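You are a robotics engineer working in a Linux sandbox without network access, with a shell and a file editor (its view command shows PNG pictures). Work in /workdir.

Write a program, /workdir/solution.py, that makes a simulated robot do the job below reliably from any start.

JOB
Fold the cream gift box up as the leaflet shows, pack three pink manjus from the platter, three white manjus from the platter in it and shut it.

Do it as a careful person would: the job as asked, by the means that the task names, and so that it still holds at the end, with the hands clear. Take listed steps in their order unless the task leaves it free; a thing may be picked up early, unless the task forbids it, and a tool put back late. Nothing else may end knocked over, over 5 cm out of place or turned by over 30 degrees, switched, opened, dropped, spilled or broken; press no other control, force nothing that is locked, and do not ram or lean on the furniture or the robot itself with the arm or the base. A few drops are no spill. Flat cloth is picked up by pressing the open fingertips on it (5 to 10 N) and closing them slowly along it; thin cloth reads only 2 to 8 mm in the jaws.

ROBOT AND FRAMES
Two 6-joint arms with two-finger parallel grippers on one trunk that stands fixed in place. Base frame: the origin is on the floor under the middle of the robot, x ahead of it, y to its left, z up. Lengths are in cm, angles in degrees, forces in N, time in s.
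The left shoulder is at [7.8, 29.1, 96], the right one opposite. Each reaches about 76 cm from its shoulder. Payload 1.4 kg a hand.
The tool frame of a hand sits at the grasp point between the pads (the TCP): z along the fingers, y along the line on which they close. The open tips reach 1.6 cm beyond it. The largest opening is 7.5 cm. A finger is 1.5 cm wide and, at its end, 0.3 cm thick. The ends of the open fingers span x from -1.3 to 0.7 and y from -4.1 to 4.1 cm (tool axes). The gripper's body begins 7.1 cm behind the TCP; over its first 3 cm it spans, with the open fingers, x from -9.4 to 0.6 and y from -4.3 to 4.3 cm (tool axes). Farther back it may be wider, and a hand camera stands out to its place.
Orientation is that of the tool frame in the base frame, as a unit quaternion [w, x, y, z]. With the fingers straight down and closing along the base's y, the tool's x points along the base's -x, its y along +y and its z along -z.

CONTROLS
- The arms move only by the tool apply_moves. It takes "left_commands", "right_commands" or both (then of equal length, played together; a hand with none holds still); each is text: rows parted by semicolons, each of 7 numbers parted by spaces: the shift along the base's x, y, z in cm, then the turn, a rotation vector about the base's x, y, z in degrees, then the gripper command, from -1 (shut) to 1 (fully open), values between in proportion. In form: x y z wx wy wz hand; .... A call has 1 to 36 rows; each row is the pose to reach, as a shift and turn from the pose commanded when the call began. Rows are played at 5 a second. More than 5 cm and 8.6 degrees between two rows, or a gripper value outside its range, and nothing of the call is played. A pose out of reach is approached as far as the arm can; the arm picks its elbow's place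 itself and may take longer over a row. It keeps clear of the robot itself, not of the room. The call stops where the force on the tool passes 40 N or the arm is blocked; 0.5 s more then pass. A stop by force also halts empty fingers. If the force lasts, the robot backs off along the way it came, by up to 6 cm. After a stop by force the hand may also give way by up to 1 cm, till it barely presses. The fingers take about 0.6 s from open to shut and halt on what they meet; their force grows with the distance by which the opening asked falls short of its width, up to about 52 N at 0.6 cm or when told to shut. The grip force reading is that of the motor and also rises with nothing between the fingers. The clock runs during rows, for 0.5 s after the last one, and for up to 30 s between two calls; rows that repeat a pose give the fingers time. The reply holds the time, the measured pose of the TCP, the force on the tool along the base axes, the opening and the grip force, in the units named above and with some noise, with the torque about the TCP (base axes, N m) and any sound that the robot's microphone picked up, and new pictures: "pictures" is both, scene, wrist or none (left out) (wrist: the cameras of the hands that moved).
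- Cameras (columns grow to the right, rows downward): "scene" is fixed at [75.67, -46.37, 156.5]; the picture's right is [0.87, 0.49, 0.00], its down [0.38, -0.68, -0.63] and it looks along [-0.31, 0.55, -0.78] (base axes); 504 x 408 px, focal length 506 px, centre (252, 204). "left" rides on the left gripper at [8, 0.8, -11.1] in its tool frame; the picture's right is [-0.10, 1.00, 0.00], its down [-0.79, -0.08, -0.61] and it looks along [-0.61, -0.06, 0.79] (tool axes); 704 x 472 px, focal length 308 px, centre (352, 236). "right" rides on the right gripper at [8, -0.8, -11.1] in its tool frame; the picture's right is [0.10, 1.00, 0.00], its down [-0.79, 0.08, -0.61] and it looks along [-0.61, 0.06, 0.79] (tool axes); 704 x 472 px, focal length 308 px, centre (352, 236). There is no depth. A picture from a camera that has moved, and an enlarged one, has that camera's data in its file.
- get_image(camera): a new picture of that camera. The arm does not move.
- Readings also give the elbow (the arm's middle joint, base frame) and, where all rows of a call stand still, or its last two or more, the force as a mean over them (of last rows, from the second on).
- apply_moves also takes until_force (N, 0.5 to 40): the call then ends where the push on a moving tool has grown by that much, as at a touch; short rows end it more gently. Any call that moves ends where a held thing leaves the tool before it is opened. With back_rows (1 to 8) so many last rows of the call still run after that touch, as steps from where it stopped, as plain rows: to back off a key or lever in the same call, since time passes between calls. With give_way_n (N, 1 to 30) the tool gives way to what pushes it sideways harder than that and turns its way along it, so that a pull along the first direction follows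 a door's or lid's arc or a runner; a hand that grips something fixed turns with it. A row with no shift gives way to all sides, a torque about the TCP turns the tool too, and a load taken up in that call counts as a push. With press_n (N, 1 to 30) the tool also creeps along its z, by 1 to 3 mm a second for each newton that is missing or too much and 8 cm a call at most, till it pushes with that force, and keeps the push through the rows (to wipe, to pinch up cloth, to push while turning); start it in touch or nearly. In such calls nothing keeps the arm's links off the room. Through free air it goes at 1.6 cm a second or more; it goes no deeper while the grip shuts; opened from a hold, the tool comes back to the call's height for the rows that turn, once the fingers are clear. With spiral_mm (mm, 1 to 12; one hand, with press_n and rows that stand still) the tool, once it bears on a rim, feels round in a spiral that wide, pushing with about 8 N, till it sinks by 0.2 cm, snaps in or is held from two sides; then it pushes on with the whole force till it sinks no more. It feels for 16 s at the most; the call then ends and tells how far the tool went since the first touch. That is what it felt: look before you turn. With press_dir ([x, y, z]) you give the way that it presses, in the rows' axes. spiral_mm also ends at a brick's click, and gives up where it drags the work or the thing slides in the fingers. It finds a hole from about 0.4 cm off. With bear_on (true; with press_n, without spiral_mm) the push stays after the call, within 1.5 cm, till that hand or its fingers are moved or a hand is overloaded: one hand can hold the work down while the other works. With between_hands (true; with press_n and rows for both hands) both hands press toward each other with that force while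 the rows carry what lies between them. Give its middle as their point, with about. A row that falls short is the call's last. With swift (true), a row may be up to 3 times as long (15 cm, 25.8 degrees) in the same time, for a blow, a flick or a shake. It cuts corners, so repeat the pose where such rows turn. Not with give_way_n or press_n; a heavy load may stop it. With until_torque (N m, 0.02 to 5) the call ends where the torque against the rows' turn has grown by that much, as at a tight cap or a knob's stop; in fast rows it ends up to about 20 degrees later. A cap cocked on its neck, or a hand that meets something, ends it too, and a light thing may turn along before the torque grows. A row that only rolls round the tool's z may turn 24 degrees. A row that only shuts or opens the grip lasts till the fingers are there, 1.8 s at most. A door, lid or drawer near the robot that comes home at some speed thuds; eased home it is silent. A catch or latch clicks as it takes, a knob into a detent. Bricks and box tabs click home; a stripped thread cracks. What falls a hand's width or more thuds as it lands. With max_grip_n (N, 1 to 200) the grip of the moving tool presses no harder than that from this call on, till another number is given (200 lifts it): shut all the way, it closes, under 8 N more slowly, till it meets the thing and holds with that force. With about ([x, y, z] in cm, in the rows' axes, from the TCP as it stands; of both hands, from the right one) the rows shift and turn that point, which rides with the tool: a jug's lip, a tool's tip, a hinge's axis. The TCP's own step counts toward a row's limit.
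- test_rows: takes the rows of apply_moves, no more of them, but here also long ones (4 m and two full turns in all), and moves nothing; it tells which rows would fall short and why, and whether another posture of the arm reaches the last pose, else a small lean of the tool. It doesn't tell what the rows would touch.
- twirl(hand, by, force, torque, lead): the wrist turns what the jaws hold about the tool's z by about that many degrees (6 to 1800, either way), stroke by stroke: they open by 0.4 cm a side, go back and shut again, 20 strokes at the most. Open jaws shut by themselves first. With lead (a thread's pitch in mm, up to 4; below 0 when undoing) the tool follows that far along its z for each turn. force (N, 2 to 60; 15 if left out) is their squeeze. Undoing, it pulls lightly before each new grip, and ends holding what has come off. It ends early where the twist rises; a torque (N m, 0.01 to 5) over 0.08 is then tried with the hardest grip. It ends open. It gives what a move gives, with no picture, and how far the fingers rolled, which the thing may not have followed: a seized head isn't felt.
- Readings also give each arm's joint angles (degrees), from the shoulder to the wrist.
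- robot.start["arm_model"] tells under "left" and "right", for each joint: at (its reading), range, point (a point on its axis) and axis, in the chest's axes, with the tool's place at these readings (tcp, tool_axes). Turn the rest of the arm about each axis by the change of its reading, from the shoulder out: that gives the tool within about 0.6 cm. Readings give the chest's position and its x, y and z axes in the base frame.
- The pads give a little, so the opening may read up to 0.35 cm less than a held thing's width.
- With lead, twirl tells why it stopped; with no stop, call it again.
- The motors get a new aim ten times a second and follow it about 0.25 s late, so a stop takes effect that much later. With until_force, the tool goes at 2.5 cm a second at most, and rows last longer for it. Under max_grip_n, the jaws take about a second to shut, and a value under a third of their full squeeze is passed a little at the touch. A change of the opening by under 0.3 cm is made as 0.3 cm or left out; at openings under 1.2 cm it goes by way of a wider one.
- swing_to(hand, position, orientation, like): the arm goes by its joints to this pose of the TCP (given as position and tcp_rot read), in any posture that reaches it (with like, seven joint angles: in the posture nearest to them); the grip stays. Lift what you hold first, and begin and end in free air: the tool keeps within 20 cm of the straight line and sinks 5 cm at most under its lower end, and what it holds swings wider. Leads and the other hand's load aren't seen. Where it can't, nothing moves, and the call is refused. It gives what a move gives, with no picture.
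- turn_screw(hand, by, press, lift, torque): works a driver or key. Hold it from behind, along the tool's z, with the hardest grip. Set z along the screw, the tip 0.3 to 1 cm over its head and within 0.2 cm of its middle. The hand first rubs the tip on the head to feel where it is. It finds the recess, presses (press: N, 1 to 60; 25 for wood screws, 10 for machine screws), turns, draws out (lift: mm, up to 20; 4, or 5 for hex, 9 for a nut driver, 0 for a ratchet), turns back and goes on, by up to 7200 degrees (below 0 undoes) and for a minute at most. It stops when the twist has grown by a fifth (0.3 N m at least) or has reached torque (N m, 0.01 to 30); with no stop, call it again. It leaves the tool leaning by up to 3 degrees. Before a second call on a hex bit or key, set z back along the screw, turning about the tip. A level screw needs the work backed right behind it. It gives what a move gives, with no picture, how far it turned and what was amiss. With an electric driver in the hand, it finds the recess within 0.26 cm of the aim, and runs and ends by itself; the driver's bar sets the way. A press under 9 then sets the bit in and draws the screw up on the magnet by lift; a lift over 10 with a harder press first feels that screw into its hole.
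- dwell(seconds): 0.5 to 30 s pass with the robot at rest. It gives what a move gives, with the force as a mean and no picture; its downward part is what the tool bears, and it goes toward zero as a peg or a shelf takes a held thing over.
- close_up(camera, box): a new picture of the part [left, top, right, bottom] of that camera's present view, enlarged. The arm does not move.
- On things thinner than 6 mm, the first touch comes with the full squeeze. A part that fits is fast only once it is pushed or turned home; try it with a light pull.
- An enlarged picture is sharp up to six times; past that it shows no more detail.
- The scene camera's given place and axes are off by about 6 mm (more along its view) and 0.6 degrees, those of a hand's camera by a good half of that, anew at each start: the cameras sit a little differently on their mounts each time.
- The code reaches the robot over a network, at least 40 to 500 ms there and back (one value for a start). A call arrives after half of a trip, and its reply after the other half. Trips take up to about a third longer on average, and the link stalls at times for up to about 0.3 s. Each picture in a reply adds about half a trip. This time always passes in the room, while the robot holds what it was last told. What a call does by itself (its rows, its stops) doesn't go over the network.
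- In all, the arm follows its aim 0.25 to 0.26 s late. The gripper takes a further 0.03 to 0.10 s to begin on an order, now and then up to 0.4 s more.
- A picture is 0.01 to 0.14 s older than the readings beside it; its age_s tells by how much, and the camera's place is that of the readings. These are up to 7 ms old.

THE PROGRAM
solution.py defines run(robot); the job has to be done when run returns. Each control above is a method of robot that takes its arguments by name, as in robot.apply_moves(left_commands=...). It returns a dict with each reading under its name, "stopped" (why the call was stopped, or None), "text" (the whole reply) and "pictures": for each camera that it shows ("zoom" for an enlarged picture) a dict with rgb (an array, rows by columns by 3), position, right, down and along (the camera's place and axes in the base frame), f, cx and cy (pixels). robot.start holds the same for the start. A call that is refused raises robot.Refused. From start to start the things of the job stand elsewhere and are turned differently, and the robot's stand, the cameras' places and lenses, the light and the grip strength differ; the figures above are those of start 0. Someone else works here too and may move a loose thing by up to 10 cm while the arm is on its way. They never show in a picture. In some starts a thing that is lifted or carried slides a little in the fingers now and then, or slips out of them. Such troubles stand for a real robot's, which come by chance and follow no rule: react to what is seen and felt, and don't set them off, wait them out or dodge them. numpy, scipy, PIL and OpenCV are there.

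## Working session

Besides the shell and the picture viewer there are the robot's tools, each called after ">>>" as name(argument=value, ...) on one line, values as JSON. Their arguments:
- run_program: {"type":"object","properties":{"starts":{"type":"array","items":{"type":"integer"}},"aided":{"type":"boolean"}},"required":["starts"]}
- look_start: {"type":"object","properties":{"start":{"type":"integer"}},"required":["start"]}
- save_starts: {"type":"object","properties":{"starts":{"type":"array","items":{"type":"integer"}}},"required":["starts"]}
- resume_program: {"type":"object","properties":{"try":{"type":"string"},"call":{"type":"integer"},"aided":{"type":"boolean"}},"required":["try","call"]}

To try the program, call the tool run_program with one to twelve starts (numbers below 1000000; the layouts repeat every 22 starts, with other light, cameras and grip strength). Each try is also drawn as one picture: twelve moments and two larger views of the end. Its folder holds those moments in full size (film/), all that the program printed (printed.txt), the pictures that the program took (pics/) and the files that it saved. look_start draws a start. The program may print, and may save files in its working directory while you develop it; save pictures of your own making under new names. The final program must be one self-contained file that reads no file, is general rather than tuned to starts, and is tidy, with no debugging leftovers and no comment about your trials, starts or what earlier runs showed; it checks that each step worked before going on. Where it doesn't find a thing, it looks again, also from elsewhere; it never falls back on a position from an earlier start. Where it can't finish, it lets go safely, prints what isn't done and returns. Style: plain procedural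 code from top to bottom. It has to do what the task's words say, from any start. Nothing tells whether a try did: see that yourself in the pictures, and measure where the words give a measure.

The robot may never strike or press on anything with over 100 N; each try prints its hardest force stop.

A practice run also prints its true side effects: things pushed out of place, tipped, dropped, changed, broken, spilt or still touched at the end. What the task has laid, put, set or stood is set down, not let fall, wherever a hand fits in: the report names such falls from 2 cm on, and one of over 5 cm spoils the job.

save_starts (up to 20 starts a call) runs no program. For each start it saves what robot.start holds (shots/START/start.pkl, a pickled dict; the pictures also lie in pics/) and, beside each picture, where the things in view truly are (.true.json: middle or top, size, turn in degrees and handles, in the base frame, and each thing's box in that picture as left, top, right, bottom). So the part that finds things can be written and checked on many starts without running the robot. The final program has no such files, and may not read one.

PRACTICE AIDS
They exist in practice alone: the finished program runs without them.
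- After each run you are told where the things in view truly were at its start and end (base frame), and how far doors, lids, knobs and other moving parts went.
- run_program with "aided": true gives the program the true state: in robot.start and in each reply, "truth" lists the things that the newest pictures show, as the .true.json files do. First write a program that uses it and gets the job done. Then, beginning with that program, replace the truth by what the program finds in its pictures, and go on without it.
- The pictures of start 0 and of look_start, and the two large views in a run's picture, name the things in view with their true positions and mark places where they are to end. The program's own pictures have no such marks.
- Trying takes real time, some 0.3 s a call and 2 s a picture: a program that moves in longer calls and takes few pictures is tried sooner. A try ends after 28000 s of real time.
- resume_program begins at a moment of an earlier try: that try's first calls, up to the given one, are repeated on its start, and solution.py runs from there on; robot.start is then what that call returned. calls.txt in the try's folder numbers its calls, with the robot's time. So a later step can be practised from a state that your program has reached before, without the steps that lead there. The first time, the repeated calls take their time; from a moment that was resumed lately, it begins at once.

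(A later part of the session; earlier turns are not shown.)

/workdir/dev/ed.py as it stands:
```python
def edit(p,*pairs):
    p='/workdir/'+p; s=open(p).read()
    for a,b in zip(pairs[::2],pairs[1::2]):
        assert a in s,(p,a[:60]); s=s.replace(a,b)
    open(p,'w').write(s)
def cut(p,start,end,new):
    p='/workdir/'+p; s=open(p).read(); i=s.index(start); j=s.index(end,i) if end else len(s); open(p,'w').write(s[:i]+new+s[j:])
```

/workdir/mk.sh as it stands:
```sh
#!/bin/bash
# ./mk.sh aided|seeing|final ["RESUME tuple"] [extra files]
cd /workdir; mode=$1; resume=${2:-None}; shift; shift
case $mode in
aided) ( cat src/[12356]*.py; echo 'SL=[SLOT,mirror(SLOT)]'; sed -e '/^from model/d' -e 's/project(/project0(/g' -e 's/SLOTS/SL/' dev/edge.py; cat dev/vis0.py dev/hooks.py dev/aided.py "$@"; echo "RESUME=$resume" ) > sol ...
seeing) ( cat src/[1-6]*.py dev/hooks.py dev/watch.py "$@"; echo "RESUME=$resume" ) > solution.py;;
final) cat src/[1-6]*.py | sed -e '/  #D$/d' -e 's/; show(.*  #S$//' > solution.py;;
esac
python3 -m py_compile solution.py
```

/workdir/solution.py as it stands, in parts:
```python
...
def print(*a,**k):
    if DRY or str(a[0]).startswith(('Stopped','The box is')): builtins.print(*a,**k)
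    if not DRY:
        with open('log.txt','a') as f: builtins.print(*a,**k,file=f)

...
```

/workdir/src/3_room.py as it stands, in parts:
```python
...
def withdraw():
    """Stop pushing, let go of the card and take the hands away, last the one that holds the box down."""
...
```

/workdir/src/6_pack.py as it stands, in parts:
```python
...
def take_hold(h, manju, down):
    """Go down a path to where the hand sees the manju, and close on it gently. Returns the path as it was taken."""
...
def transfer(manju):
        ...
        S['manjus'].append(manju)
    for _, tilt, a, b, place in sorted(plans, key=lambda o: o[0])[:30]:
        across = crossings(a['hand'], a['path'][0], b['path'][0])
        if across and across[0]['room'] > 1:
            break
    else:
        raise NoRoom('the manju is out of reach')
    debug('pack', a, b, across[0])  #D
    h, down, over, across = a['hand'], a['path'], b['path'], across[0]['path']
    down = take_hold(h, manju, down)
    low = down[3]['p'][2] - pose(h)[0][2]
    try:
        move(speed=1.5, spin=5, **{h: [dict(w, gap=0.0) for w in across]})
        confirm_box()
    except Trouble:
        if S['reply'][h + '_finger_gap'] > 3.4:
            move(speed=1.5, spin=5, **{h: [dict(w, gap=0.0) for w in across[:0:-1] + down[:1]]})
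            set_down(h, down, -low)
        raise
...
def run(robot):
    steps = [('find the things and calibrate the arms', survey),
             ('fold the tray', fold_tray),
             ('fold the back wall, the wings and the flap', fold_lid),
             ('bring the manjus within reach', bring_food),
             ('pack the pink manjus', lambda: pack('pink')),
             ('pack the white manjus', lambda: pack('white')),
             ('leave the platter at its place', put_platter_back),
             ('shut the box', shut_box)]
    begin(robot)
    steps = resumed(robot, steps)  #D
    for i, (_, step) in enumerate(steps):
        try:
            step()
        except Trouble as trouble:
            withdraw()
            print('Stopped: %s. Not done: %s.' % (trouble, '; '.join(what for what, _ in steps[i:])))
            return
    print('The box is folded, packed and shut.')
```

```bash
cd /workdir; cat > /tmp/e.py <<'EOF'
from ed import *
edit('src/6_pack.py','''    h, down, over, across = a['hand'], a['path'], b['path'], across[0]['path']
    down = take_hold(h, manju, down)
''','''    h, over, across = a['hand'], b['path'], across[0]['path']
    down = take_hold(h, manju, a['path'])
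''')
EOF
cd dev; PYTHONPATH=. python3 /tmp/e.py; cd ..; ./mk.sh final; wc solution.py; grep -n 'show(\|debug\|WHY\|#D\|#S\|pickle\|open(\|seen(\|seen_food\|checkpoint\|D\[\|D\.' solution.py; grep -n 'print(' solution.py; python3 -m pyflakes solution.py 2>&1 | head; awk 'length>135' solution.py | wc -l; python3 - <<'EOF'
import ast,builtins,re
src=open('/workdir/solution.py').read(); t=ast.parse(src)
import symtable
def walk(tab,glob,out):
    for s in tab.get_symbols():
        if s.is_global() and s.is_referenced() and s.get_name() not in glob and not hasattr(builtins,s.get_name()): out.add((tab.get_name(),s.get_name()))
    for c in tab.get_children(): walk(c,glob,out)
top=symtable.symtable(src,'s','exec'); glob={s.get_name() for s in top.get_symbols() if s.is_assigned() or s.is_imported() or s.is_namespace()}
out=set(); walk(top,glob,out); print('undefined',out)
print('unused',[g for g in glob if len(re.findall(r'\b%s\b'%g,src))<2])
names=[n.name for n in t.body if isinstance(n,ast.FunctionDef)]; print('dups',[n for n in set(names) if names.count(n)>1])
EOF
```

```text
  2206  15048 106702 solution.py
423:ON_PALM = np.r_[HAND[:, 2] == -8.2, [False] * 10]
424:SLIDE = np.outer(np.sign(HAND[:, 1]) * (1 * ON_FINGER[:-10] - (np.abs(HAND[:, 1]) > 4.5)), [0, 0.5, 0])
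425:MARGIN = np.r_[np.where(HAND[:, 2] < -10.5, 1.0, 1.8), [1.0] * 10]
426:RADII = np.r_[HAND[:, 3], 3.8, np.linspace(4, 5, 9)]
433:    local = HAND[:, :3] + np.asarray(gap)[..., None, None] * SLIDE
705:            print('While withdrawing: %s' % trouble)
1327:            print('Looking round: %s' % trouble)
1349:            print('Trying to %s: %s' % (what, trouble))
2204:            print('Stopped: %s. Not done: %s.' % (trouble, '; '.join(what for what, _ in steps[i:])))
2206:    print('The box is folded, packed and shut.')
python3.13: No module named pyflakes
0
undefined set()
unused []
dups []
```

```bash
cd /workdir; cat > /tmp/e.py <<'EOF'
from ed import *
edit('src/6_pack.py','''        except Trouble as trouble:
            withdraw()
            print('Stopped''','''        except (Trouble, ArithmeticError, LookupError, ValueError) as trouble:
            withdraw()
            print('Stopped''')
EOF
cd dev; PYTHONPATH=. python3 /tmp/e.py; cd ..; ./mk.sh final; cp -r src bak/src_098
```

```text
(no output)
```

>>> run_program(starts=[100,101,102,103,104,105,106,107,108,109,110,111])

```text
start 100: the program ran to its end; ended at 1242 s after 475 calls; force stops 0; side effects: none; picture: runs/098_start100/film.png
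truly, at the start (base frame, cm): cream gift box middle [38.2, 17.8, 72.1], turned -44.0 degrees; pink manju middle [54.1, -1.1, 74.2], turned -45.0 degrees; cream gift box inside top [38.3, 17.9, 72.3], turned -44.0 degrees; pink manju middle [59.6, 4.5, 74.2], turned -45.0 degrees; pink manju middle [48.6, -6.6, 74.2], turned -45.0 degrees; white manju middle [54.2, -12.2, 74.2], turned -45.0 degrees; white manju middle [59.8, -6.7, 74.2], turned -45.0 degrees; white manju middle [65.3, -1.2, 74.2], turned -45.0 degrees; cream gift box left side middle [29.1, 26.7, 72.1], turned to 0.0 degrees (shut 90.0, open 0.0); cream gift box front wall middle [31.1, 10.5, 72.1], turned to -0.0 degrees (shut 90.0, open 0.0); cream gift box left front ear middle [22.0, 19.3, 72.1], turned to -0.0 degrees (shut 90.0, open 0.0); cream gift box back wall middle [45.3, 25.1, 72.1], turned to -0.0 degrees (shut 90.0, open 0.0); cream gift box left back ear middle [36.2, 33.9, 72.1], turned to 0.0 degrees (shut 90.0, open 0.0); cream gift box wall top middle [29.1, 8.4, 72.1], turned to -0.0 degrees (shut 90.0, open 0.0); cream gift box right front ear middle [40.2, 1.6, 72.1], turned to -0.0 degrees (shut 90.0, open 0.0); cream gift box inner wall middle [27.1, 6.3, 72.1], turned to -0.0 degrees (shut 90.0, open 0.0)
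truly, at the end (base frame, cm): cream gift box middle [36.1, 9.0, 72.1], turned -45.0 degrees; white manju middle [30.5, 10.6, 73.7], turned -71.0 degrees; cream gift box left side middle [29.0, 16.2, 74.7], turned to 90.5 degrees (shut 90.0, open 0.0); cream gift box back wall middle [41.6, 14.4, 74.7], turned to 87.6 degrees (shut 90.0, open 0.0); cream gift box lid middle [36.6, 9.5, 77.2], turned to 92.9 degrees (shut 90.0, open 0.0); gift box leaflet middle [68.5, 47.1, 85.3], turned -45.0 degrees
truly, parts that move: cream gift box left side turns from 90 (shut) to 0 (open) degrees: 0 at the start, 0 to 140.1 on the way, 90.5 at the end; cream gift box front wall turns from 90 (shut) to 0 (open) degrees: -0 at the start, -0 to 90.6 on the way, 89.5 at the end; cream gift box left front ear turns from 90 (shut) to 0 (open) degrees: -0 at the start, -11.4 to 150.1 on the way, 89.6 at the end; cream gift box back wall turns from 90 (shut) to 0 (open) degrees: -0 at the start, -1 to 90.5 on the way, 87.6 at the end; cream gift box left back ear turns from 90 (shut) to 0 (open) degrees: 0 at the start, -11.3 to 153.3 on the way, 90 at the end; cream gift box wall top turns from 90 (shut) to 0 (open) degrees: -0 at the start, -0 to 82.8 on the way, 82 at the end; cream gift box right front ear turns from 90 (shut) to 0 (open) degrees: -0 at the start, -17.2 to 148.4 on the way, 89.6 at the end; cream gift box inner wall turns from 90 (shut) to 0 (open) degrees: -0 at the start, -0 to 127.4 on the way, 97.1 at the end
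The box is folded, packed and shut.

start 101: the program ran to its end; ended at 1371 s after 517 calls; force stops 0; side effects: none; picture: runs/098_start101/film.png
truly, at the start (base frame, cm): cream gift box middle [38.2, 16.0, 72.1], turned -45.0 degrees; pink manju middle [59.6, 4.5, 74.2], turned -45.0 degrees; cream gift box inside top [38.3, 16.1, 72.3], turned -45.0 degrees; pink manju middle [54.1, -1.1, 74.2], turned -45.0 degrees; pink manju middle [48.6, -6.6, 74.2], turned -45.0 degrees; white manju middle [59.8, -6.7, 74.2], turned -45.0 degrees; white manju middle [54.2, -12.2, 74.2], turned -45.0 degrees; white manju middle [65.3, -1.2, 74.2], turned -45.0 degrees; cream gift box front wall middle [30.9, 8.8, 72.1], turned to -0.0 degrees (shut 90.0, open 0.0); cream gift box wall top middle [28.9, 6.8, 72.1], turned to -0.0 degrees (shut 90.0, open 0.0); cream gift box inner wall middle [26.9, 4.8, 72.1], turned to -0.0 degrees (shut 90.0, open 0.0); cream gift box left front ear middle [22.0, 17.8, 72.1], turned to -0.0 degrees (shut 90.0, open 0.0); cream gift box left side middle [29.3, 25.1, 72.1], turned to 0.0 degrees (shut 90.0, open 0.0); cream gift box right front ear middle [39.8, -0.2, 72.1], turned to -0.0 degrees (shut 90.0, open 0.0); cream gift box back wall middle [45.5, 23.2, 72.1], turned to -0.0 degrees (shut 90.0, open 0.0); cream gift box right side middle [47.1, 7.0, 72.1], turned to 0.0 degrees (shut 90.0, open 0.0)
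truly, at the end (base frame, cm): cream gift box middle [37.2, 8.9, 72.1], turned -45.0 degrees; white manju middle [31.8, 10.6, 73.7], turned -85.0 degrees; cream gift box left side middle [30.1, 16.1, 74.7], turned to 90.8 degrees (shut 90.0, open 0.0); cream gift box back wall middle [42.7, 14.4, 74.7], turned to 87.7 degrees (shut 90.0, open 0.0); cream gift box lid middle [37.7, 9.4, 77.0], turned to 94.2 degrees (shut 90.0, open 0.0)
truly, parts that move: cream gift box front wall turns from 90 (shut) to 0 (open) degrees: -0 at the start, -0.2 to 90.6 on the way, 89.5 at the end; cream gift box wall top turns from 90 (shut) to 0 (open) degrees: -0 at the start, -0 to 82.7 on the way, 81.6 at the end; cream gift box inner wall turns from 90 (shut) to 0 (open) degrees: -0 at the start, -0.1 to 124.4 on the way, 97.5 at the end; cream gift box left front ear turns from 90 (shut) to 0 (open) degrees: -0 at the start, -12.1 to 150.2 on the way, 89.6 at the end; cream gift box left side turns from 90 (shut) to 0 (open) degrees: 0 at the start, 0 to 140.4 on the way, 90.8 at the end; cream gift box right front ear turns from 90 (shut) to 0 (open) degrees: -0 at the start, -14 to 147.9 on the way, 89.6 at the end; cream gift box back wall turns from 90 (shut) to 0 (open) degrees: -0 at the start, -1 to 90.5 on the way, 87.7 at the end; cream gift box right side turns from 90 (shut) to 0 (open) degrees: 0 at the start, 0 to 141.3 on the way, 89.7 at the end
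Trying to fold the right wing: the left hand is held up
Trying to fold the right wing: the move ended early: stopped in row 36 (right hand): the arm was blocked (hand on something outside); the commanded pose is now the measured one
The box is folded, packed and shut.

start 102: the program ran to its end; ended at 1226 s after 470 calls; force stops 0; side effects: none; picture: runs/098_start102/film.png
truly, at the start (base frame, cm): cream gift box middle [40.8, 12.5, 72.1], turned -45.0 degrees; pink manju middle [52.1, -10.1, 74.2], turned -45.0 degrees; cream gift box inside top [40.9, 12.7, 72.3], turned -45.0 degrees; pink manju middle [63.1, 0.9, 74.2], turned -45.0 degrees; pink manju middle [57.6, -4.6, 74.2], turned -45.0 degrees; white manju middle [57.8, -15.8, 74.2], turned -45.0 degrees; white manju middle [63.3, -10.2, 74.2], turned -45.0 degrees; white manju middle [68.8, -4.7, 74.2], turned -45.0 degrees; cream gift box left front ear middle [24.6, 14.3, 72.1], turned to -0.0 degrees (shut 90.0, open 0.0); cream gift box front wall middle [33.6, 5.3, 72.1], turned to -0.0 degrees (shut 90.0, open 0.0); cream gift box left side middle [31.8, 21.5, 72.1], turned to 0.0 degrees (shut 90.0, open 0.0); cream gift box wall top middle [31.5, 3.3, 72.1], turned to -0.0 degrees (shut 90.0, open 0.0); cream gift box inner wall middle [29.5, 1.3, 72.1], turned to -0.0 degrees (shut 90.0, open 0.0); cream gift box left back ear middle [39.0, 28.7, 72.1], turned to 0.0 degrees (shut 90.0, open 0.0); cream gift box back wall middle [48.0, 19.8, 72.1], turned to -0.0 degrees (shut 90.0, open 0.0); cream gift box right front ear middle [42.6, -3.7, 72.1], turned to -0.0 degrees (shut 90.0, open 0.0)
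truly, at the end (base frame, cm): pink manju middle [38.9, 2.5, 73.7], turned -110.0 degrees; pink manju middle [39.5, 11.9, 73.7], turned -22.0 degrees; white manju middle [34.5, 15.6, 73.7], turned 29.0 degrees; white manju middle [43.4, 6.9, 73.7], turned -49.0 degrees; white manju middle [30.3, 10.9, 73.7], turned -5.0 degrees; cream gift box left side middle [29.4, 16.0, 74.7], turned to 90.8 degrees (shut 90.0, open 0.0); cream gift box back wall middle [42.0, 14.6, 74.7], turned to 87.7 degrees (shut 90.0, open 0.0); cream gift box lid middle [37.2, 9.5, 77.0], turned to 94.7 degrees (shut 90.0, open 0.0); gift box leaflet middle [71.6, 43.2, 85.3], turned -47.0 degrees
truly, parts that move: cream gift box left front ear turns from 90 (shut) to 0 (open) degrees: -0 at the start, -8.7 to 150 on the way, 89.6 at the end; cream gift box front wall turns from 90 (shut) to 0 (open) degrees: -0 at the start, -0 to 90.6 on the way, 89.5 at the end; cream gift box left side turns from 90 (shut) to 0 (open) degrees: 0 at the start, 0 to 138.8 on the way, 90.8 at the end; cream gift box wall top turns from 90 (shut) to 0 (open) degrees: -0 at the start, -0 to 82.4 on the way, 80.3 at the end; cream gift box inner wall turns from 90 (shut) to 0 (open) degrees: -0 at the start, -0 to 124.4 on the way, 98.7 at the end; cream gift box left back ear turns from 90 (shut) to 0 (open) degrees: 0 at the start, -8.7 to 153.5 on the way, 89.5 at the end; cream gift box back wall turns from 90 (shut) to 0 (open) degrees: -0 at the start, -1 to 90.5 on the way, 87.7 at the end; cream gift box right front ear turns from 90 (shut) to 0 (open) degrees: -0 at the start, -10.5 to 148 on the way, 89.6 at the end
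The box is folded, packed and shut.

start 103: the program ran to its end; ended at 1298 s after 466 calls; force stops 0; side effects: none; picture: runs/098_start103/film.png
truly, at the start (base frame, cm): cream gift box middle [40.0, 15.5, 72.1], turned -39.0 degrees; pink manju middle [52.1, -10.1, 74.2], turned -45.0 degrees; cream gift box inside top [40.1, 15.6, 72.3], turned -39.0 degrees; pink manju middle [57.6, -4.6, 74.2], turned -45.0 degrees; pink manju middle [63.1, 0.9, 74.2], turned -45.0 degrees; white manju middle [63.3, -10.2, 74.2], turned -45.0 degrees; white manju middle [57.8, -15.8, 74.2], turned -45.0 degrees; white manju middle [68.8, -4.7, 74.2], turned -45.0 degrees; cream gift box left front ear middle [23.6, 15.6, 72.1], turned to -0.0 degrees (shut 90.0, open 0.0); cream gift box front wall middle [33.5, 7.6, 72.1], turned to -0.0 degrees (shut 90.0, open 0.0); cream gift box wall top middle [31.6, 5.3, 72.1], turned to -0.0 degrees (shut 90.0, open 0.0); cream gift box left side middle [30.1, 23.6, 72.1], turned to 0.0 degrees (shut 90.0, open 0.0); cream gift box inner wall middle [29.8, 3.2, 72.1], turned to -0.0 degrees (shut 90.0, open 0.0); cream gift box left back ear middle [36.6, 31.4, 72.1], turned to 0.0 degrees (shut 90.0, open 0.0); cream gift box back wall middle [46.4, 23.4, 72.1], turned to -0.0 degrees (shut 90.0, open 0.0); cream gift box right front ear middle [43.3, -0.5, 72.1], turned to -0.0 degrees (shut 90.0, open 0.0)
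truly, at the end (base frame, cm): pink manju middle [36.5, 2.9, 73.7], turned -135.0 degrees; white manju middle [37.0, 11.6, 73.7], turned -9.0 degrees; white manju middle [41.2, 7.1, 73.7], turned -79.0 degrees; white manju middle [32.5, 15.7, 73.7], turned -10.0 degrees; cream gift box left side middle [27.4, 16.4, 74.7], turned to 90.4 degrees (shut 90.0, open 0.0); cream gift box back wall middle [40.1, 14.7, 74.7], turned to 87.7 degrees (shut 90.0, open 0.0); cream gift box lid middle [35.1, 9.7, 77.0], turned to 94.6 degrees (shut 90.0, open 0.0)
truly, parts that move: cream gift box left front ear turns from 90 (shut) to 0 (open) degrees: -0 at the start, -13.2 to 149.7 on the way, 89.6 at the end; cream gift box front wall turns from 90 (shut) to 0 (open) degrees: -0 at the start, -0 to 90.6 on the way, 89.5 at the end; cream gift box wall top turns from 90 (shut) to 0 (open) degrees: -0 at the start, -0 to 83.3 on the way, 81.6 at the end; cream gift box left side turns from 90 (shut) to 0 (open) degrees: 0 at the start, 0 to 141 on the way, 90.4 at the end; cream gift box inner wall turns from 90 (shut) to 0 (open) degrees: -0 at the start, -0 to 125.2 on the way, 97.5 at the end; cream gift box left back ear turns from 90 (shut) to 0 (open) degrees: 0 at the start, -13.2 to 153.7 on the way, 89.5 at the end; cream gift box back wall turns from 90 (shut) to 0 (open) degrees: -0 at the start, -1 to 90.5 on the way, 87.7 at the end; cream gift box right front ear turns from 90 (shut) to 0 (open) degrees: -0 at the start, -13.8 to 148.1 on the way, 89.6 at the end
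The box is folded, packed and shut.

start 104: the program ran to its end; ended at 1420 s after 487 calls; force stops 0; side effects: none; picture: runs/098_start104/film.png
truly, at the start (base frame, cm): cream gift box middle [43.3, 13.4, 72.1], turned -60.0 degrees; pink manju middle [61.2, -8.1, 74.2], turned -45.0 degrees; cream gift box inside top [43.4, 13.5, 72.3], turned -60.0 degrees; pink manju middle [66.7, -2.6, 74.2], turned -45.0 degrees; pink manju middle [55.7, -13.6, 74.2], turned -45.0 degrees; white manju middle [66.8, -13.8, 74.2], turned -45.0 degrees; white manju middle [61.3, -19.3, 74.2], turned -45.0 degrees; white manju middle [72.3, -8.3, 74.2], turned -45.0 degrees; cream gift box inner wall middle [29.5, 5.4, 72.1], turned to -0.0 degrees (shut 90.0, open 0.0); cream gift box wall top middle [31.9, 6.8, 72.1], turned to -0.0 degrees (shut 90.0, open 0.0); cream gift box front wall middle [34.4, 8.3, 72.1], turned to -0.0 degrees (shut 90.0, open 0.0); cream gift box left front ear middle [28.0, 19.3, 72.1], turned to -0.0 degrees (shut 90.0, open 0.0); cream gift box right front ear middle [40.8, -2.7, 72.1], turned to -0.0 degrees (shut 90.0, open 0.0); cream gift box left side middle [36.9, 24.4, 72.1], turned to 0.0 degrees (shut 90.0, open 0.0); cream gift box right side middle [49.6, 2.4, 72.1], turned to 0.0 degrees (shut 90.0, open 0.0); cream gift box back wall middle [52.1, 18.5, 72.1], turned to -0.0 degrees (shut 90.0, open 0.0)
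truly, at the end (base frame, cm): cream gift box middle [35.9, 8.7, 72.1], turned -44.0 degrees; cream gift box inside top [36.1, 8.8, 72.3], turned -44.0 degrees; pink manju middle [29.6, 11.0, 73.7], turned -2.0 degrees; pink manju middle [38.7, 11.5, 73.7], turned -12.0 degrees; white manju middle [42.8, 6.9, 73.7], turned -31.0 degrees; white manju middle [38.6, 3.3, 73.7], turned -13.0 degrees; cream gift box left back ear middle [35.8, 19.0, 74.7], turned to 89.9 degrees (shut 90.0, open 0.0); cream gift box left lid wing middle [29.4, 15.6, 75.1], turned to 94.1 degrees (shut 90.0, open 0.0); cream gift box left side middle [28.6, 15.7, 74.7], turned to 90.5 degrees (shut 90.0, open 0.0); cream gift box back wall middle [41.3, 14.3, 74.7], turned to 87.7 degrees (shut 90.0, open 0.0); cream gift box lid middle [36.4, 9.2, 77.0], turned to 94.1 degrees (shut 90.0, open 0.0)
truly, parts that move: cream gift box inner wall turns from 90 (shut) to 0 (open) degrees: -0 at the start, -0 to 133.1 on the way, 98.9 at the end; cream gift box wall top turns from 90 (shut) to 0 (open) degrees: -0 at the start, -0 to 82.1 on the way, 80.1 at the end; cream gift box front wall turns from 90 (shut) to 0 (open) degrees: -0 at the start, -0 to 90.7 on the way, 89.5 at the end; cream gift box left front ear turns from 90 (shut) to 0 (open) degrees: -0 at the start, -10.7 to 150.1 on the way, 89.6 at the end; cream gift box right front ear turns from 90 (shut) to 0 (open) degrees: -0 at the start, -11.7 to 148.4 on the way, 89.6 at the end; cream gift box left side turns from 90 (shut) to 0 (open) degrees: 0 at the start, 0 to 139.7 on the way, 90.5 at the end; cream gift box right side turns from 90 (shut) to 0 (open) degrees: 0 at the start, 0 to 140.3 on the way, 89.7 at the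 end; cream gift box back wall turns from 90 (shut) to 0 (open) degrees: -0 at the start, -1 to 90.5 on the way, 87.7 at the end
The box is folded, packed and shut.

start 105: the program ran to its end; ended at 1364 s after 492 calls; force stops 0; side effects: none; picture: runs/098_start105/film.png
truly, at the start (base frame, cm): cream gift box middle [41.7, 12.8, 72.1], turned -48.0 degrees; pink manju middle [63.1, 0.9, 74.2], turned -45.0 degrees; cream gift box inside top [41.8, 12.9, 72.3], turned -48.0 degrees; pink manju middle [57.6, -4.6, 74.2], turned -45.0 degrees; pink manju middle [52.1, -10.1, 74.2], turned -45.0 degrees; white manju middle [57.8, -15.8, 74.2], turned -45.0 degrees; white manju middle [68.8, -4.7, 74.2], turned -45.0 degrees; white manju middle [63.3, -10.2, 74.2], turned -45.0 degrees; cream gift box left front ear middle [25.6, 15.4, 72.1], turned to -0.0 degrees (shut 90.0, open 0.0); cream gift box front wall middle [34.1, 5.9, 72.1], turned to -0.0 degrees (shut 90.0, open 0.0); cream gift box wall top middle [31.9, 4.0, 72.1], turned to -0.0 degrees (shut 90.0, open 0.0); cream gift box inner wall middle [29.8, 2.1, 72.1], turned to -0.0 degrees (shut 90.0, open 0.0); cream gift box left side middle [33.2, 22.2, 72.1], turned to 0.0 degrees (shut 90.0, open 0.0); cream gift box right front ear middle [42.5, -3.5, 72.1], turned to -0.0 degrees (shut 90.0, open 0.0); cream gift box left back ear middle [40.8, 29.0, 72.1], turned to 0.0 degrees (shut 90.0, open 0.0); cream gift box back wall middle [49.3, 19.6, 72.1], turned to -0.0 degrees (shut 90.0, open 0.0)
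truly, at the end (base frame, cm): cream gift box middle [36.1, 8.7, 72.1], turned -46.0 degrees; pink manju middle [37.9, 2.0, 73.7], turned -112.0 degrees; pink manju middle [38.9, 11.7, 73.7], turned -23.0 degrees; white manju middle [34.0, 15.4, 73.7], turned 27.0 degrees; white manju middle [42.9, 6.8, 73.7], turned -49.0 degrees; white manju middle [29.6, 10.8, 73.7], turned -8.0 degrees; cream gift box left side middle [29.0, 15.9, 74.7], turned to 90.4 degrees (shut 90.0, open 0.0); cream gift box back wall middle [41.6, 14.1, 74.7], turned to 87.7 degrees (shut 90.0, open 0.0); cream gift box lid middle [36.6, 9.1, 76.9], turned to 94.7 degrees (shut 90.0, open 0.0)
truly, parts that move: cream gift box left front ear turns from 90 (shut) to 0 (open) degrees: -0 at the start, -14.1 to 149.8 on the way, 89.6 at the end; cream gift box front wall turns from 90 (shut) to 0 (open) degrees: -0 at the start, -0 to 90.6 on the way, 89.5 at the end; cream gift box wall top turns from 90 (shut) to 0 (open) degrees: -0 at the start, -0 to 80.6 on the way, 79.1 at the end; cream gift box inner wall turns from 90 (shut) to 0 (open) degrees: -0 at the start, -0 to 126.6 on the way, 100 at the end; cream gift box left side turns from 90 (shut) to 0 (open) degrees: 0 at the start, 0 to 141.4 on the way, 90.4 at the end; cream gift box right front ear turns from 90 (shut) to 0 (open) degrees: -0 at the start, -16.6 to 148.8 on the way, 89.6 at the end; cream gift box left back ear turns from 90 (shut) to 0 (open) degrees: 0 at the start, -14.1 to 153.7 on the way, 89.5 at the end; cream gift box back wall turns from 90 (shut) to 0 (open) degrees: -0 at the start, -1.1 to 90.5 on the way, 87.7 at the end
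The box is folded, packed and shut.

start 106: the program ran to its end; ended at 1519 s after 528 calls; force stops 2, the hardest at 40 N; side effects: none; picture: runs/098_start106/film.png
truly, at the start (base frame, cm): cream gift box middle [43.9, 28.3, 72.1], turned -43.0 degrees; pink manju middle [61.2, 6.0, 74.2], turned -45.0 degrees; cream gift box inside top [44.1, 28.4, 72.3], turned -43.0 degrees; pink manju middle [55.6, 0.5, 74.2], turned -45.0 degrees; pink manju middle [66.7, 11.5, 74.2], turned -45.0 degrees; white manju middle [66.8, 0.4, 74.2], turned -45.0 degrees; white manju middle [72.3, 5.9, 74.2], turned -45.0 degrees; white manju middle [61.3, -5.1, 74.2], turned -45.0 degrees; cream gift box inner wall middle [33.0, 16.7, 72.1], turned to -0.0 degrees (shut 90.0, open 0.0); cream gift box wall top middle [34.9, 18.8, 72.1], turned to -0.0 degrees (shut 90.0, open 0.0); cream gift box front wall middle [36.9, 20.9, 72.1], turned to -0.0 degrees (shut 90.0, open 0.0); cream gift box left front ear middle [27.7, 29.6, 72.1], turned to -0.0 degrees (shut 90.0, open 0.0); cream gift box right front ear middle [46.1, 12.1, 72.1], turned to -0.0 degrees (shut 90.0, open 0.0); cream gift box left side middle [34.7, 37.0, 72.1], turned to 0.0 degrees (shut 90.0, open 0.0); cream gift box right side middle [53.2, 19.6, 72.1], turned to 0.0 degrees (shut 90.0, open 0.0); cream gift box back wall middle [50.9, 35.8, 72.1], turned to -0.0 degrees (shut 90.0, open 0.0)
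truly, at the end (base frame, cm): white manju middle [31.2, 11.7, 73.7], turned -99.0 degrees; cream gift box left side middle [29.5, 17.3, 74.7], turned to 90.6 degrees (shut 90.0, open 0.0); cream gift box back wall middle [42.2, 15.4, 74.7], turned to 87.6 degrees (shut 90.0, open 0.0); cream gift box lid middle [37.1, 10.5, 77.2], turned to 92.9 degrees (shut 90.0, open 0.0); cream gift box wall top middle [31.3, 4.9, 77.3], turned to 88.4 degrees (shut 90.0, open 0.0); cream gift box lid flap middle [31.9, 5.5, 75.0], turned to 86.8 degrees (shut 90.0, open 0.0)
truly, parts that move: cream gift box inner wall turns from 90 (shut) to 0 (open) degrees: -0 at the start, -0.1 to 123.9 on the way, 90.8 at the end; cream gift box wall top turns from 90 (shut) to 0 (open) degrees: -0 at the start, -0.1 to 90.2 on the way, 88.4 at the end; cream gift box front wall turns from 90 (shut) to 0 (open) degrees: -0 at the start, -8.1 to 90.6 on the way, 89.4 at the end; cream gift box left front ear turns from 90 (shut) to 0 (open) degrees: -0 at the start, -12.7 to 149.7 on the way, 89.6 at the end; cream gift box right front ear turns from 90 (shut) to 0 (open) degrees: -0 at the start, -14.2 to 148 on the way, 89.6 at the end; cream gift box left side turns from 90 (shut) to 0 (open) degrees: 0 at the start, 0 to 140.7 on the way, 90.6 at the end; cream gift box right side turns from 90 (shut) to 0 (open) degrees: 0 at the start, 0 to 141.4 on the way, 89.8 at the end; cream gift box back wall turns from 90 (shut) to 0 (open) degrees: -0 at the start, -1 to 90.5 on the way, 87.6 at the end
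Trying to raise the front wall: the move ended early: stopped in row 4 (left hand): the force on the tool passed its limit at 40 N (the readings are from after the stop); the commanded pose is now the measured one
Trying to bring the platter nearer: the move ended early: stopped in row 7 (right hand): the force on the tool passed its limit at 40 N (the readings are from after the stop); the commanded pose is now the measured one
The box is folded, packed and shut.

start 107: the program ran to its end; ended at 1387 s after 520 calls; force stops 0; side effects: none; picture: runs/098_start107/film.png
truly, at the start (base frame, cm): cream gift box middle [42.4, 12.1, 72.1], turned -45.0 degrees; pink manju middle [57.6, -4.6, 74.2], turned -45.0 degrees; cream gift box inside top [42.5, 12.2, 72.3], turned -45.0 degrees; pink manju middle [63.1, 0.9, 74.2], turned -45.0 degrees; pink manju middle [52.1, -10.1, 74.2], turned -45.0 degrees; white manju middle [57.8, -15.8, 74.2], turned -45.0 degrees; white manju middle [63.3, -10.2, 74.2], turned -45.0 degrees; white manju middle [68.8, -4.7, 74.2], turned -45.0 degrees; cream gift box left front ear middle [26.1, 13.9, 72.1], turned to -0.0 degrees (shut 90.0, open 0.0); cream gift box left side middle [33.4, 21.1, 72.1], turned to 0.0 degrees (shut 90.0, open 0.0); cream gift box front wall middle [35.1, 4.9, 72.1], turned to -0.0 degrees (shut 90.0, open 0.0); cream gift box wall top middle [33.1, 2.9, 72.1], turned to -0.0 degrees (shut 90.0, open 0.0); cream gift box inner wall middle [31.0, 0.9, 72.1], turned to -0.0 degrees (shut 90.0, open 0.0); cream gift box left back ear middle [40.6, 28.3, 72.1], turned to 0.0 degrees (shut 90.0, open 0.0); cream gift box back wall middle [49.6, 19.3, 72.1], turned to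 -0.0 degrees (shut 90.0, open 0.0); cream gift box right front ear middle [44.0, -4.1, 72.1], turned to -0.0 degrees (shut 90.0, open 0.0)
truly, at the end (base frame, cm): pink manju middle [35.7, 1.8, 73.7], turned -119.0 degrees; white manju middle [36.7, 11.6, 73.7], turned -9.0 degrees; white manju middle [41.5, 6.6, 73.7], turned -80.0 degrees; white manju middle [32.1, 15.3, 73.7], turned -24.0 degrees; cream gift box left side middle [26.8, 16.0, 74.7], turned to 90.3 degrees (shut 90.0, open 0.0); cream gift box back wall middle [39.4, 14.1, 74.7], turned to 87.6 degrees (shut 90.0, open 0.0); cream gift box lid middle [34.3, 9.2, 77.1], turned to 93.3 degrees (shut 90.0, open 0.0)
truly, parts that move: cream gift box left front ear turns from 90 (shut) to 0 (open) degrees: -0 at the start, -8.1 to 149.6 on the way, 89.6 at the end; cream gift box left side turns from 90 (shut) to 0 (open) degrees: 0 at the start, 0 to 138.5 on the way, 90.3 at the end; cream gift box front wall turns from 90 (shut) to 0 (open) degrees: -0 at the start, -0 to 90.6 on the way, 89.4 at the end; cream gift box wall top turns from 90 (shut) to 0 (open) degrees: -0 at the start, -0 to 89.8 on the way, 89.1 at the end; cream gift box inner wall turns from 90 (shut) to 0 (open) degrees: -0 at the start, -0 to 124.3 on the way, 90 at the end; cream gift box left back ear turns from 90 (shut) to 0 (open) degrees: 0 at the start, -8.1 to 153.4 on the way, 89.5 at the end; cream gift box back wall turns from 90 (shut) to 0 (open) degrees: -0 at the start, -1 to 90.5 on the way, 87.6 at the end; cream gift box right front ear turns from 90 (shut) to 0 (open) degrees: -0 at the start, -14.3 to 147.6 on the way, 89.6 at the end
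Trying to fold the right wing: the left hand is held up
Trying to pack a white manju: the hand does not see the manju at its place
The box is folded, packed and shut.

start 108: the program ran to its end; ended at 1113 s after 438 calls; force stops 1, the hardest at 50 N; side effects: none; picture: runs/098_start108/film.png
truly, at the start (base frame, cm): cream gift box middle [35.5, 28.2, 72.1], turned -33.0 degrees; pink manju middle [54.1, 6.0, 74.2], turned -45.0 degrees; cream gift box inside top [35.6, 28.4, 72.3], turned -33.0 degrees; pink manju middle [59.6, 11.5, 74.2], turned -45.0 degrees; pink manju middle [48.6, 0.5, 74.2], turned -45.0 degrees; white manju middle [59.8, 0.4, 74.2], turned -45.0 degrees; white manju middle [65.3, 5.9, 74.2], turned -45.0 degrees; white manju middle [54.2, -5.2, 74.2], turned -45.0 degrees; cream gift box front wall middle [30.0, 19.6, 72.1], turned to -0.0 degrees (shut 90.0, open 0.0); cream gift box left side middle [24.8, 35.1, 72.1], turned to 0.0 degrees (shut 90.0, open 0.0); cream gift box wall top middle [28.4, 17.2, 72.1], turned to -0.0 degrees (shut 90.0, open 0.0); cream gift box back wall middle [41.0, 36.9, 72.1], turned to -0.0 degrees (shut 90.0, open 0.0); cream gift box left front ear middle [19.3, 26.4, 72.1], turned to -0.0 degrees (shut 90.0, open 0.0); cream gift box inner wall middle [26.9, 14.8, 72.1], turned to -0.0 degrees (shut 90.0, open 0.0); cream gift box right side middle [46.2, 21.4, 72.1], turned to 0.0 degrees (shut 90.0, open 0.0); cream gift box left back ear middle [30.3, 43.7, 72.1], turned to 0.0 degrees (shut 90.0, open 0.0)
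truly, at the end (base frame, cm): cream gift box middle [40.9, 15.6, 72.2], turned -45.0 degrees; pink manju middle [54.1, 6.0, 74.2], turned -45.0 degrees; cream gift box inside top [41.1, 15.7, 72.3], turned -45.0 degrees; pink manju middle [59.6, 11.5, 74.2], turned -45.0 degrees; pink manju middle [48.6, 0.5, 74.2], turned -45.0 degrees; white manju middle [59.8, 0.4, 74.2], turned -45.0 degrees; white manju middle [65.3, 5.9, 74.2], turned -45.0 degrees; white manju middle [54.2, -5.2, 74.2], turned -45.0 degrees; cream gift box left lid wing middle [47.1, 38.1, 72.2], turned to 0.2 degrees (shut 90.0, open 0.0); cream gift box left back ear middle [40.7, 26.1, 75.0], turned to 91.0 degrees (shut 90.0, open 0.0); cream gift box left side middle [33.6, 23.0, 74.7], turned to 83.2 degrees (shut 90.0, open 0.0); cream gift box back wall middle [48.2, 22.8, 72.2], turned to 0.0 degrees (shut 90.0, open 0.0); cream gift box lid middle [55.1, 29.6, 72.2], turned to -0.0 degrees (shut 90.0, open 0.0); cream gift box lid flap middle [61.7, 36.2, 72.1], turned to 0.0 degrees (shut 90.0, open 0.0); cream gift box inner wall middle [34.5, 9.2, 78.4], turned to 72.6 degrees (shut 90.0, open 0.0); cream gift box front wall middle [34.4, 9.1, 74.2], turned to 52.4 degrees (shut 90.0, open 0.0)
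truly, parts that move: cream gift box front wall turns from 90 (shut) to 0 (open) degrees: -0 at the start, -0 to 91 on the way, 52.4 at the end; cream gift box left side turns from 90 (shut) to 0 (open) degrees: 0 at the start, 0 to 140.1 on the way, 83.2 at the end; cream gift box wall top turns from 90 (shut) to 0 (open) degrees: -0 at the start, -5.3 to 66.9 on the way, 15 at the end; cream gift box back wall turns from 90 (shut) to 0 (open) degrees: -0 at the start, -1.4 to 0.2 on the way, 0 at the end; cream gift box left front ear turns from 90 (shut) to 0 (open) degrees: -0 at the start, -11.4 to 149 on the way, 88.2 at the end; cream gift box inner wall turns from 90 (shut) to 0 (open) degrees: -0 at the start, -0 to 124 on the way, 72.6 at the end; cream gift box right side turns from 90 (shut) to 0 (open) degrees: 0 at the start, 0 to 138.6 on the way, 82.2 at the end; cream gift box left back ear turns from 90 (shut) to 0 (open) degrees: 0 at the start, -11.3 to 153.9 on the way, 91 at the end
Trying to fold the right side: the right hand is held up
Trying to lock the front wall: the right hand cannot reach [37.9  7.8 74.3]
While withdrawing: the right hand cannot reach [34.5  7.9 81. ]
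While withdrawing: the right hand cannot reach [34.5  7.9 81. ]
Trying to lock the front wall: the tabs do not click
Trying to lock the front wall: the tabs do not click
Trying to lock the front wall: the right hand is held up
Trying to lock the front wall: the right hand is held up
Trying to lock the front wall: the right hand is held up
Trying to lock the front wall: the right hand is held up
Stopped: could not lock the front wall. Not done: fold the tray; fold the back wall, the wings and the flap; bring the manjus within reach; pack the pink manjus; pack the white manjus; leave the platter at its place; shut the box.

start 109: the program ran to its end; ended at 1562 s after 521 calls; force stops 0; side effects: none; picture: runs/098_start109/film.png
truly, at the start (base frame, cm): cream gift box middle [37.3, 26.3, 72.1], turned -56.0 degrees; pink manju middle [48.6, 0.5, 74.2], turned -45.0 degrees; cream gift box inside top [37.5, 26.4, 72.3], turned -56.0 degrees; pink manju middle [54.1, 6.0, 74.2], turned -45.0 degrees; pink manju middle [59.6, 11.5, 74.2], turned -45.0 degrees; white manju middle [65.3, 5.9, 74.2], turned -45.0 degrees; white manju middle [59.8, 0.4, 74.2], turned -45.0 degrees; white manju middle [54.2, -5.2, 74.2], turned -45.0 degrees; cream gift box front wall middle [28.9, 20.6, 72.1], turned to -0.0 degrees (shut 90.0, open 0.0); cream gift box wall top middle [26.5, 19.0, 72.1], turned to -0.0 degrees (shut 90.0, open 0.0); cream gift box inner wall middle [24.1, 17.4, 72.1], turned to -0.0 degrees (shut 90.0, open 0.0); cream gift box left front ear middle [21.7, 31.1, 72.1], turned to -0.0 degrees (shut 90.0, open 0.0); cream gift box left side middle [30.2, 36.9, 72.1], turned to 0.0 degrees (shut 90.0, open 0.0); cream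 gift box right front ear middle [36.0, 10.1, 72.1], turned to -0.0 degrees (shut 90.0, open 0.0); cream gift box right side middle [44.5, 15.8, 72.1], turned to 0.0 degrees (shut 90.0, open 0.0); cream gift box back wall middle [45.8, 32.1, 72.1], turned to -0.0 degrees (shut 90.0, open 0.0)
truly, at the end (base frame, cm): white manju middle [30.1, 11.5, 73.7], turned -105.0 degrees; cream gift box left side middle [28.5, 17.1, 74.7], turned to 91.2 degrees (shut 90.0, open 0.0); cream gift box back wall middle [41.1, 15.4, 74.7], turned to 87.7 degrees (shut 90.0, open 0.0); cream gift box lid middle [36.1, 10.5, 76.9], turned to 94.7 degrees (shut 90.0, open 0.0); gift box leaflet middle [70.9, 52.6, 85.3], turned -49.0 degrees; cream gift box wall top middle [30.4, 4.8, 77.3], turned to 87.5 degrees (shut 90.0, open 0.0); cream gift box lid flap middle [31.0, 5.4, 74.5], turned to 85.0 degrees (shut 90.0, open 0.0)
truly, parts that move: cream gift box front wall turns from 90 (shut) to 0 (open) degrees: -0 at the start, -0 to 90.6 on the way, 89.4 at the end; cream gift box wall top turns from 90 (shut) to 0 (open) degrees: -0 at the start, -0 to 89.4 on the way, 87.5 at the end; cream gift box inner wall turns from 90 (shut) to 0 (open) degrees: -0 at the start, -0 to 126.9 on the way, 91.5 at the end; cream gift box left front ear turns from 90 (shut) to 0 (open) degrees: -0 at the start, -9.8 to 149.6 on the way, 89.6 at the end; cream gift box left side turns from 90 (shut) to 0 (open) degrees: 0 at the start, 0 to 139.3 on the way, 91.2 at the end; cream gift box right front ear turns from 90 (shut) to 0 (open) degrees: -0 at the start, -13.3 to 147.9 on the way, 89.6 at the end; cream gift box right side turns from 90 (shut) to 0 (open) degrees: 0 at the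 start, 0 to 141 on the way, 89.8 at the end; cream gift box back wall turns from 90 (shut) to 0 (open) degrees: -0 at the start, -1 to 90.5 on the way, 87.7 at the end
Trying to fold the right side: the right hand is held up
Trying to pack a pink manju: the hand does not see the manju at its place
The box is folded, packed and shut.

start 110: the program ran to its end; ended at 1361 s after 518 calls; force stops 0; side effects: none; picture: runs/098_start110/film.png
truly, at the start (base frame, cm): cream gift box middle [40.8, 15.8, 72.1], turned -46.0 degrees; pink manju middle [63.1, 0.9, 74.2], turned -45.0 degrees; cream gift box inside top [40.9, 16.0, 72.3], turned -46.0 degrees; pink manju middle [57.6, -4.6, 74.2], turned -45.0 degrees; pink manju middle [52.1, -10.1, 74.2], turned -45.0 degrees; white manju middle [57.8, -15.8, 74.2], turned -45.0 degrees; white manju middle [63.3, -10.2, 74.2], turned -45.0 degrees; white manju middle [68.8, -4.7, 74.2], turned -45.0 degrees; cream gift box front wall middle [33.4, 8.8, 72.1], turned to -0.0 degrees (shut 90.0, open 0.0); cream gift box wall top middle [31.3, 6.8, 72.1], turned to -0.0 degrees (shut 90.0, open 0.0); cream gift box left front ear middle [24.6, 17.9, 72.1], turned to -0.0 degrees (shut 90.0, open 0.0); cream gift box inner wall middle [29.3, 4.8, 72.1], turned to -0.0 degrees (shut 90.0, open 0.0); cream gift box left side middle [32.0, 25.0, 72.1], turned to 0.0 degrees (shut 90.0, open 0.0); cream gift box right front ear middle [42.2, -0.4, 72.1], turned to -0.0 degrees (shut 90.0, open 0.0); cream gift box back wall middle [48.2, 22.9, 72.1], turned to -0.0 degrees (shut 90.0, open 0.0); cream gift box right side middle [49.6, 6.7, 72.1], turned to 0.0 degrees (shut 90.0, open 0.0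)
truly, at the end (base frame, cm): pink manju middle [37.0, 1.4, 73.7], turned -111.0 degrees; pink manju middle [37.3, 10.4, 73.7], turned -22.0 degrees; white manju middle [41.7, 6.2, 73.7], turned -59.0 degrees; white manju middle [32.7, 14.6, 73.7], turned 10.0 degrees; white manju middle [28.2, 9.5, 73.7], turned -5.0 degrees; cream gift box left side middle [27.5, 14.9, 74.7], turned to 90.5 degrees (shut 90.0, open 0.0); cream gift box back wall middle [40.2, 13.5, 74.7], turned to 87.7 degrees (shut 90.0, open 0.0); cream gift box lid middle [35.4, 8.4, 76.9], turned to 94.8 degrees (shut 90.0, open 0.0); gift box leaflet middle [72.5, 42.4, 85.3], turned -46.0 degrees
truly, parts that move: cream gift box front wall turns from 90 (shut) to 0 (open) degrees: -0 at the start, -0 to 90.6 on the way, 89.4 at the end; cream gift box wall top turns from 90 (shut) to 0 (open) degrees: -0 at the start, -0 to 89.4 on the way, 87.6 at the end; cream gift box left front ear turns from 90 (shut) to 0 (open) degrees: -0 at the start, -4.5 to 150.3 on the way, 89.6 at the end; cream gift box inner wall turns from 90 (shut) to 0 (open) degrees: -0 at the start, -0 to 123.8 on the way, 91.6 at the end; cream gift box left side turns from 90 (shut) to 0 (open) degrees: 0 at the start, 0 to 136.8 on the way, 90.5 at the end; cream gift box right front ear turns from 90 (shut) to 0 (open) degrees: -0 at the start, -13.9 to 147.7 on the way, 89.6 at the end; cream gift box back wall turns from 90 (shut) to 0 (open) degrees: -0 at the start, -1.1 to 90.5 on the way, 87.7 at the end; cream gift box right side turns from 90 (shut) to 0 (open) degrees: 0 at the start, 0 to 141.3 on the way, 89.8 at the end
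Trying to raise a side: the left hand is held up
Trying to fold the right wing: the left hand is held up
The box is folded, packed and shut.

start 111: the program ran to its end; ended at 1568 s after 592 calls; force stops 0; side effects: none; picture: runs/098_start111/film.png
truly, at the start (base frame, cm): cream gift box middle [37.8, 17.5, 72.1], turned -50.0 degrees; pink manju middle [48.6, -6.6, 74.2], turned -45.0 degrees; cream gift box inside top [38.0, 17.6, 72.3], turned -50.0 degrees; pink manju middle [54.1, -1.1, 74.2], turned -45.0 degrees; pink manju middle [59.6, 4.5, 74.2], turned -45.0 degrees; white manju middle [54.2, -12.2, 74.2], turned -45.0 degrees; white manju middle [65.3, -1.2, 74.2], turned -45.0 degrees; white manju middle [59.8, -6.7, 74.2], turned -45.0 degrees; cream gift box front wall middle [30.0, 10.9, 72.1], turned to -0.0 degrees (shut 90.0, open 0.0); cream gift box left front ear middle [21.8, 20.6, 72.1], turned to -0.0 degrees (shut 90.0, open 0.0); cream gift box wall top middle [27.8, 9.1, 72.1], turned to -0.0 degrees (shut 90.0, open 0.0); cream gift box left side middle [29.6, 27.2, 72.1], turned to 0.0 degrees (shut 90.0, open 0.0); cream gift box inner wall middle [25.6, 7.2, 72.1], turned to -0.0 degrees (shut 90.0, open 0.0); cream gift box right front ear middle [38.2, 1.2, 72.1], turned to -0.0 degrees (shut 90.0, open 0.0); cream gift box back wall middle [45.6, 24.1, 72.1], turned to -0.0 degrees (shut 90.0, open 0.0); cream gift box left back ear middle [37.4, 33.8, 72.1], turned to 0.0 degrees (shut 90.0, open 0.0)
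truly, at the end (base frame, cm): cream gift box middle [36.1, 8.8, 72.1], turned -45.0 degrees; white manju middle [31.2, 9.4, 73.7], turned -86.0 degrees; cream gift box left side middle [29.0, 16.0, 74.7], turned to 91.2 degrees (shut 90.0, open 0.0); cream gift box back wall middle [41.6, 14.3, 74.7], turned to 87.6 degrees (shut 90.0, open 0.0); gift box leaflet middle [67.5, 46.4, 85.3], turned -45.0 degrees; cream gift box lid middle [36.6, 9.3, 77.2], turned to 92.9 degrees (shut 90.0, open 0.0)
truly, parts that move: cream gift box front wall turns from 90 (shut) to 0 (open) degrees: -0 at the start, -0 to 90.6 on the way, 89.4 at the end; cream gift box left front ear turns from 90 (shut) to 0 (open) degrees: -0 at the start, -11.1 to 149 on the way, 89.6 at the end; cream gift box wall top turns from 90 (shut) to 0 (open) degrees: -0 at the start, -0 to 89.2 on the way, 87.1 at the end; cream gift box left side turns from 90 (shut) to 0 (open) degrees: 0 at the start, 0 to 140 on the way, 91.2 at the end; cream gift box inner wall turns from 90 (shut) to 0 (open) degrees: -0 at the start, -0 to 122.3 on the way, 92.1 at the end; cream gift box right front ear turns from 90 (shut) to 0 (open) degrees: -0 at the start, -19.4 to 147 on the way, 89.6 at the end; cream gift box back wall turns from 90 (shut) to 0 (open) degrees: -0 at the start, -1.1 to 90.5 on the way, 87.6 at the end; cream gift box left back ear turns from 90 (shut) to 0 (open) degrees: 0 at the start, -11.1 to 153.9 on the way, 89.7 at the end
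Trying to raise a side: the left hand is held up
Trying to fold the tuck flap: the left hand is held up
Trying to fold the tuck flap: the left hand is held up
Trying to fold the right wing: the left hand is held up
Trying to fold the right wing: the left hand is held up
Trying to raise the back wall: what was held has left the fingers
The box is folded, packed and shut.
```

```bash
cd /workdir; ls runs/098_start100/film; python3 - <<'EOF'
from PIL import Image, ImageDraw
import glob
out=Image.new('RGB',(4*378,3*306))
for i,s in enumerate(range(100,112)):
    f=sorted(glob.glob('/workdir/runs/098_start%d/film/*.png'%s))
    f=[x for x in f if 'scene' in x or True]
    im=Image.open('/workdir/runs/098_start%d/film.png'%s).crop((73,600,567,1000)).resize((378,306))
    ImageDraw.Draw(im).text((4,4),str(s),fill=(255,255,0)); out.paste(im,(i%4*378,i//4*306))
out.save('/workdir/view/ends.png')
EOF
```

```text
00_0s.png
01_42s.png
02_70s.png
03_127s.png
04_184s.png
05_300s.png
06_423s.png
07_627s.png
08_737s.png
09_915s.png
10_1074s.png
11_1242s.png
```

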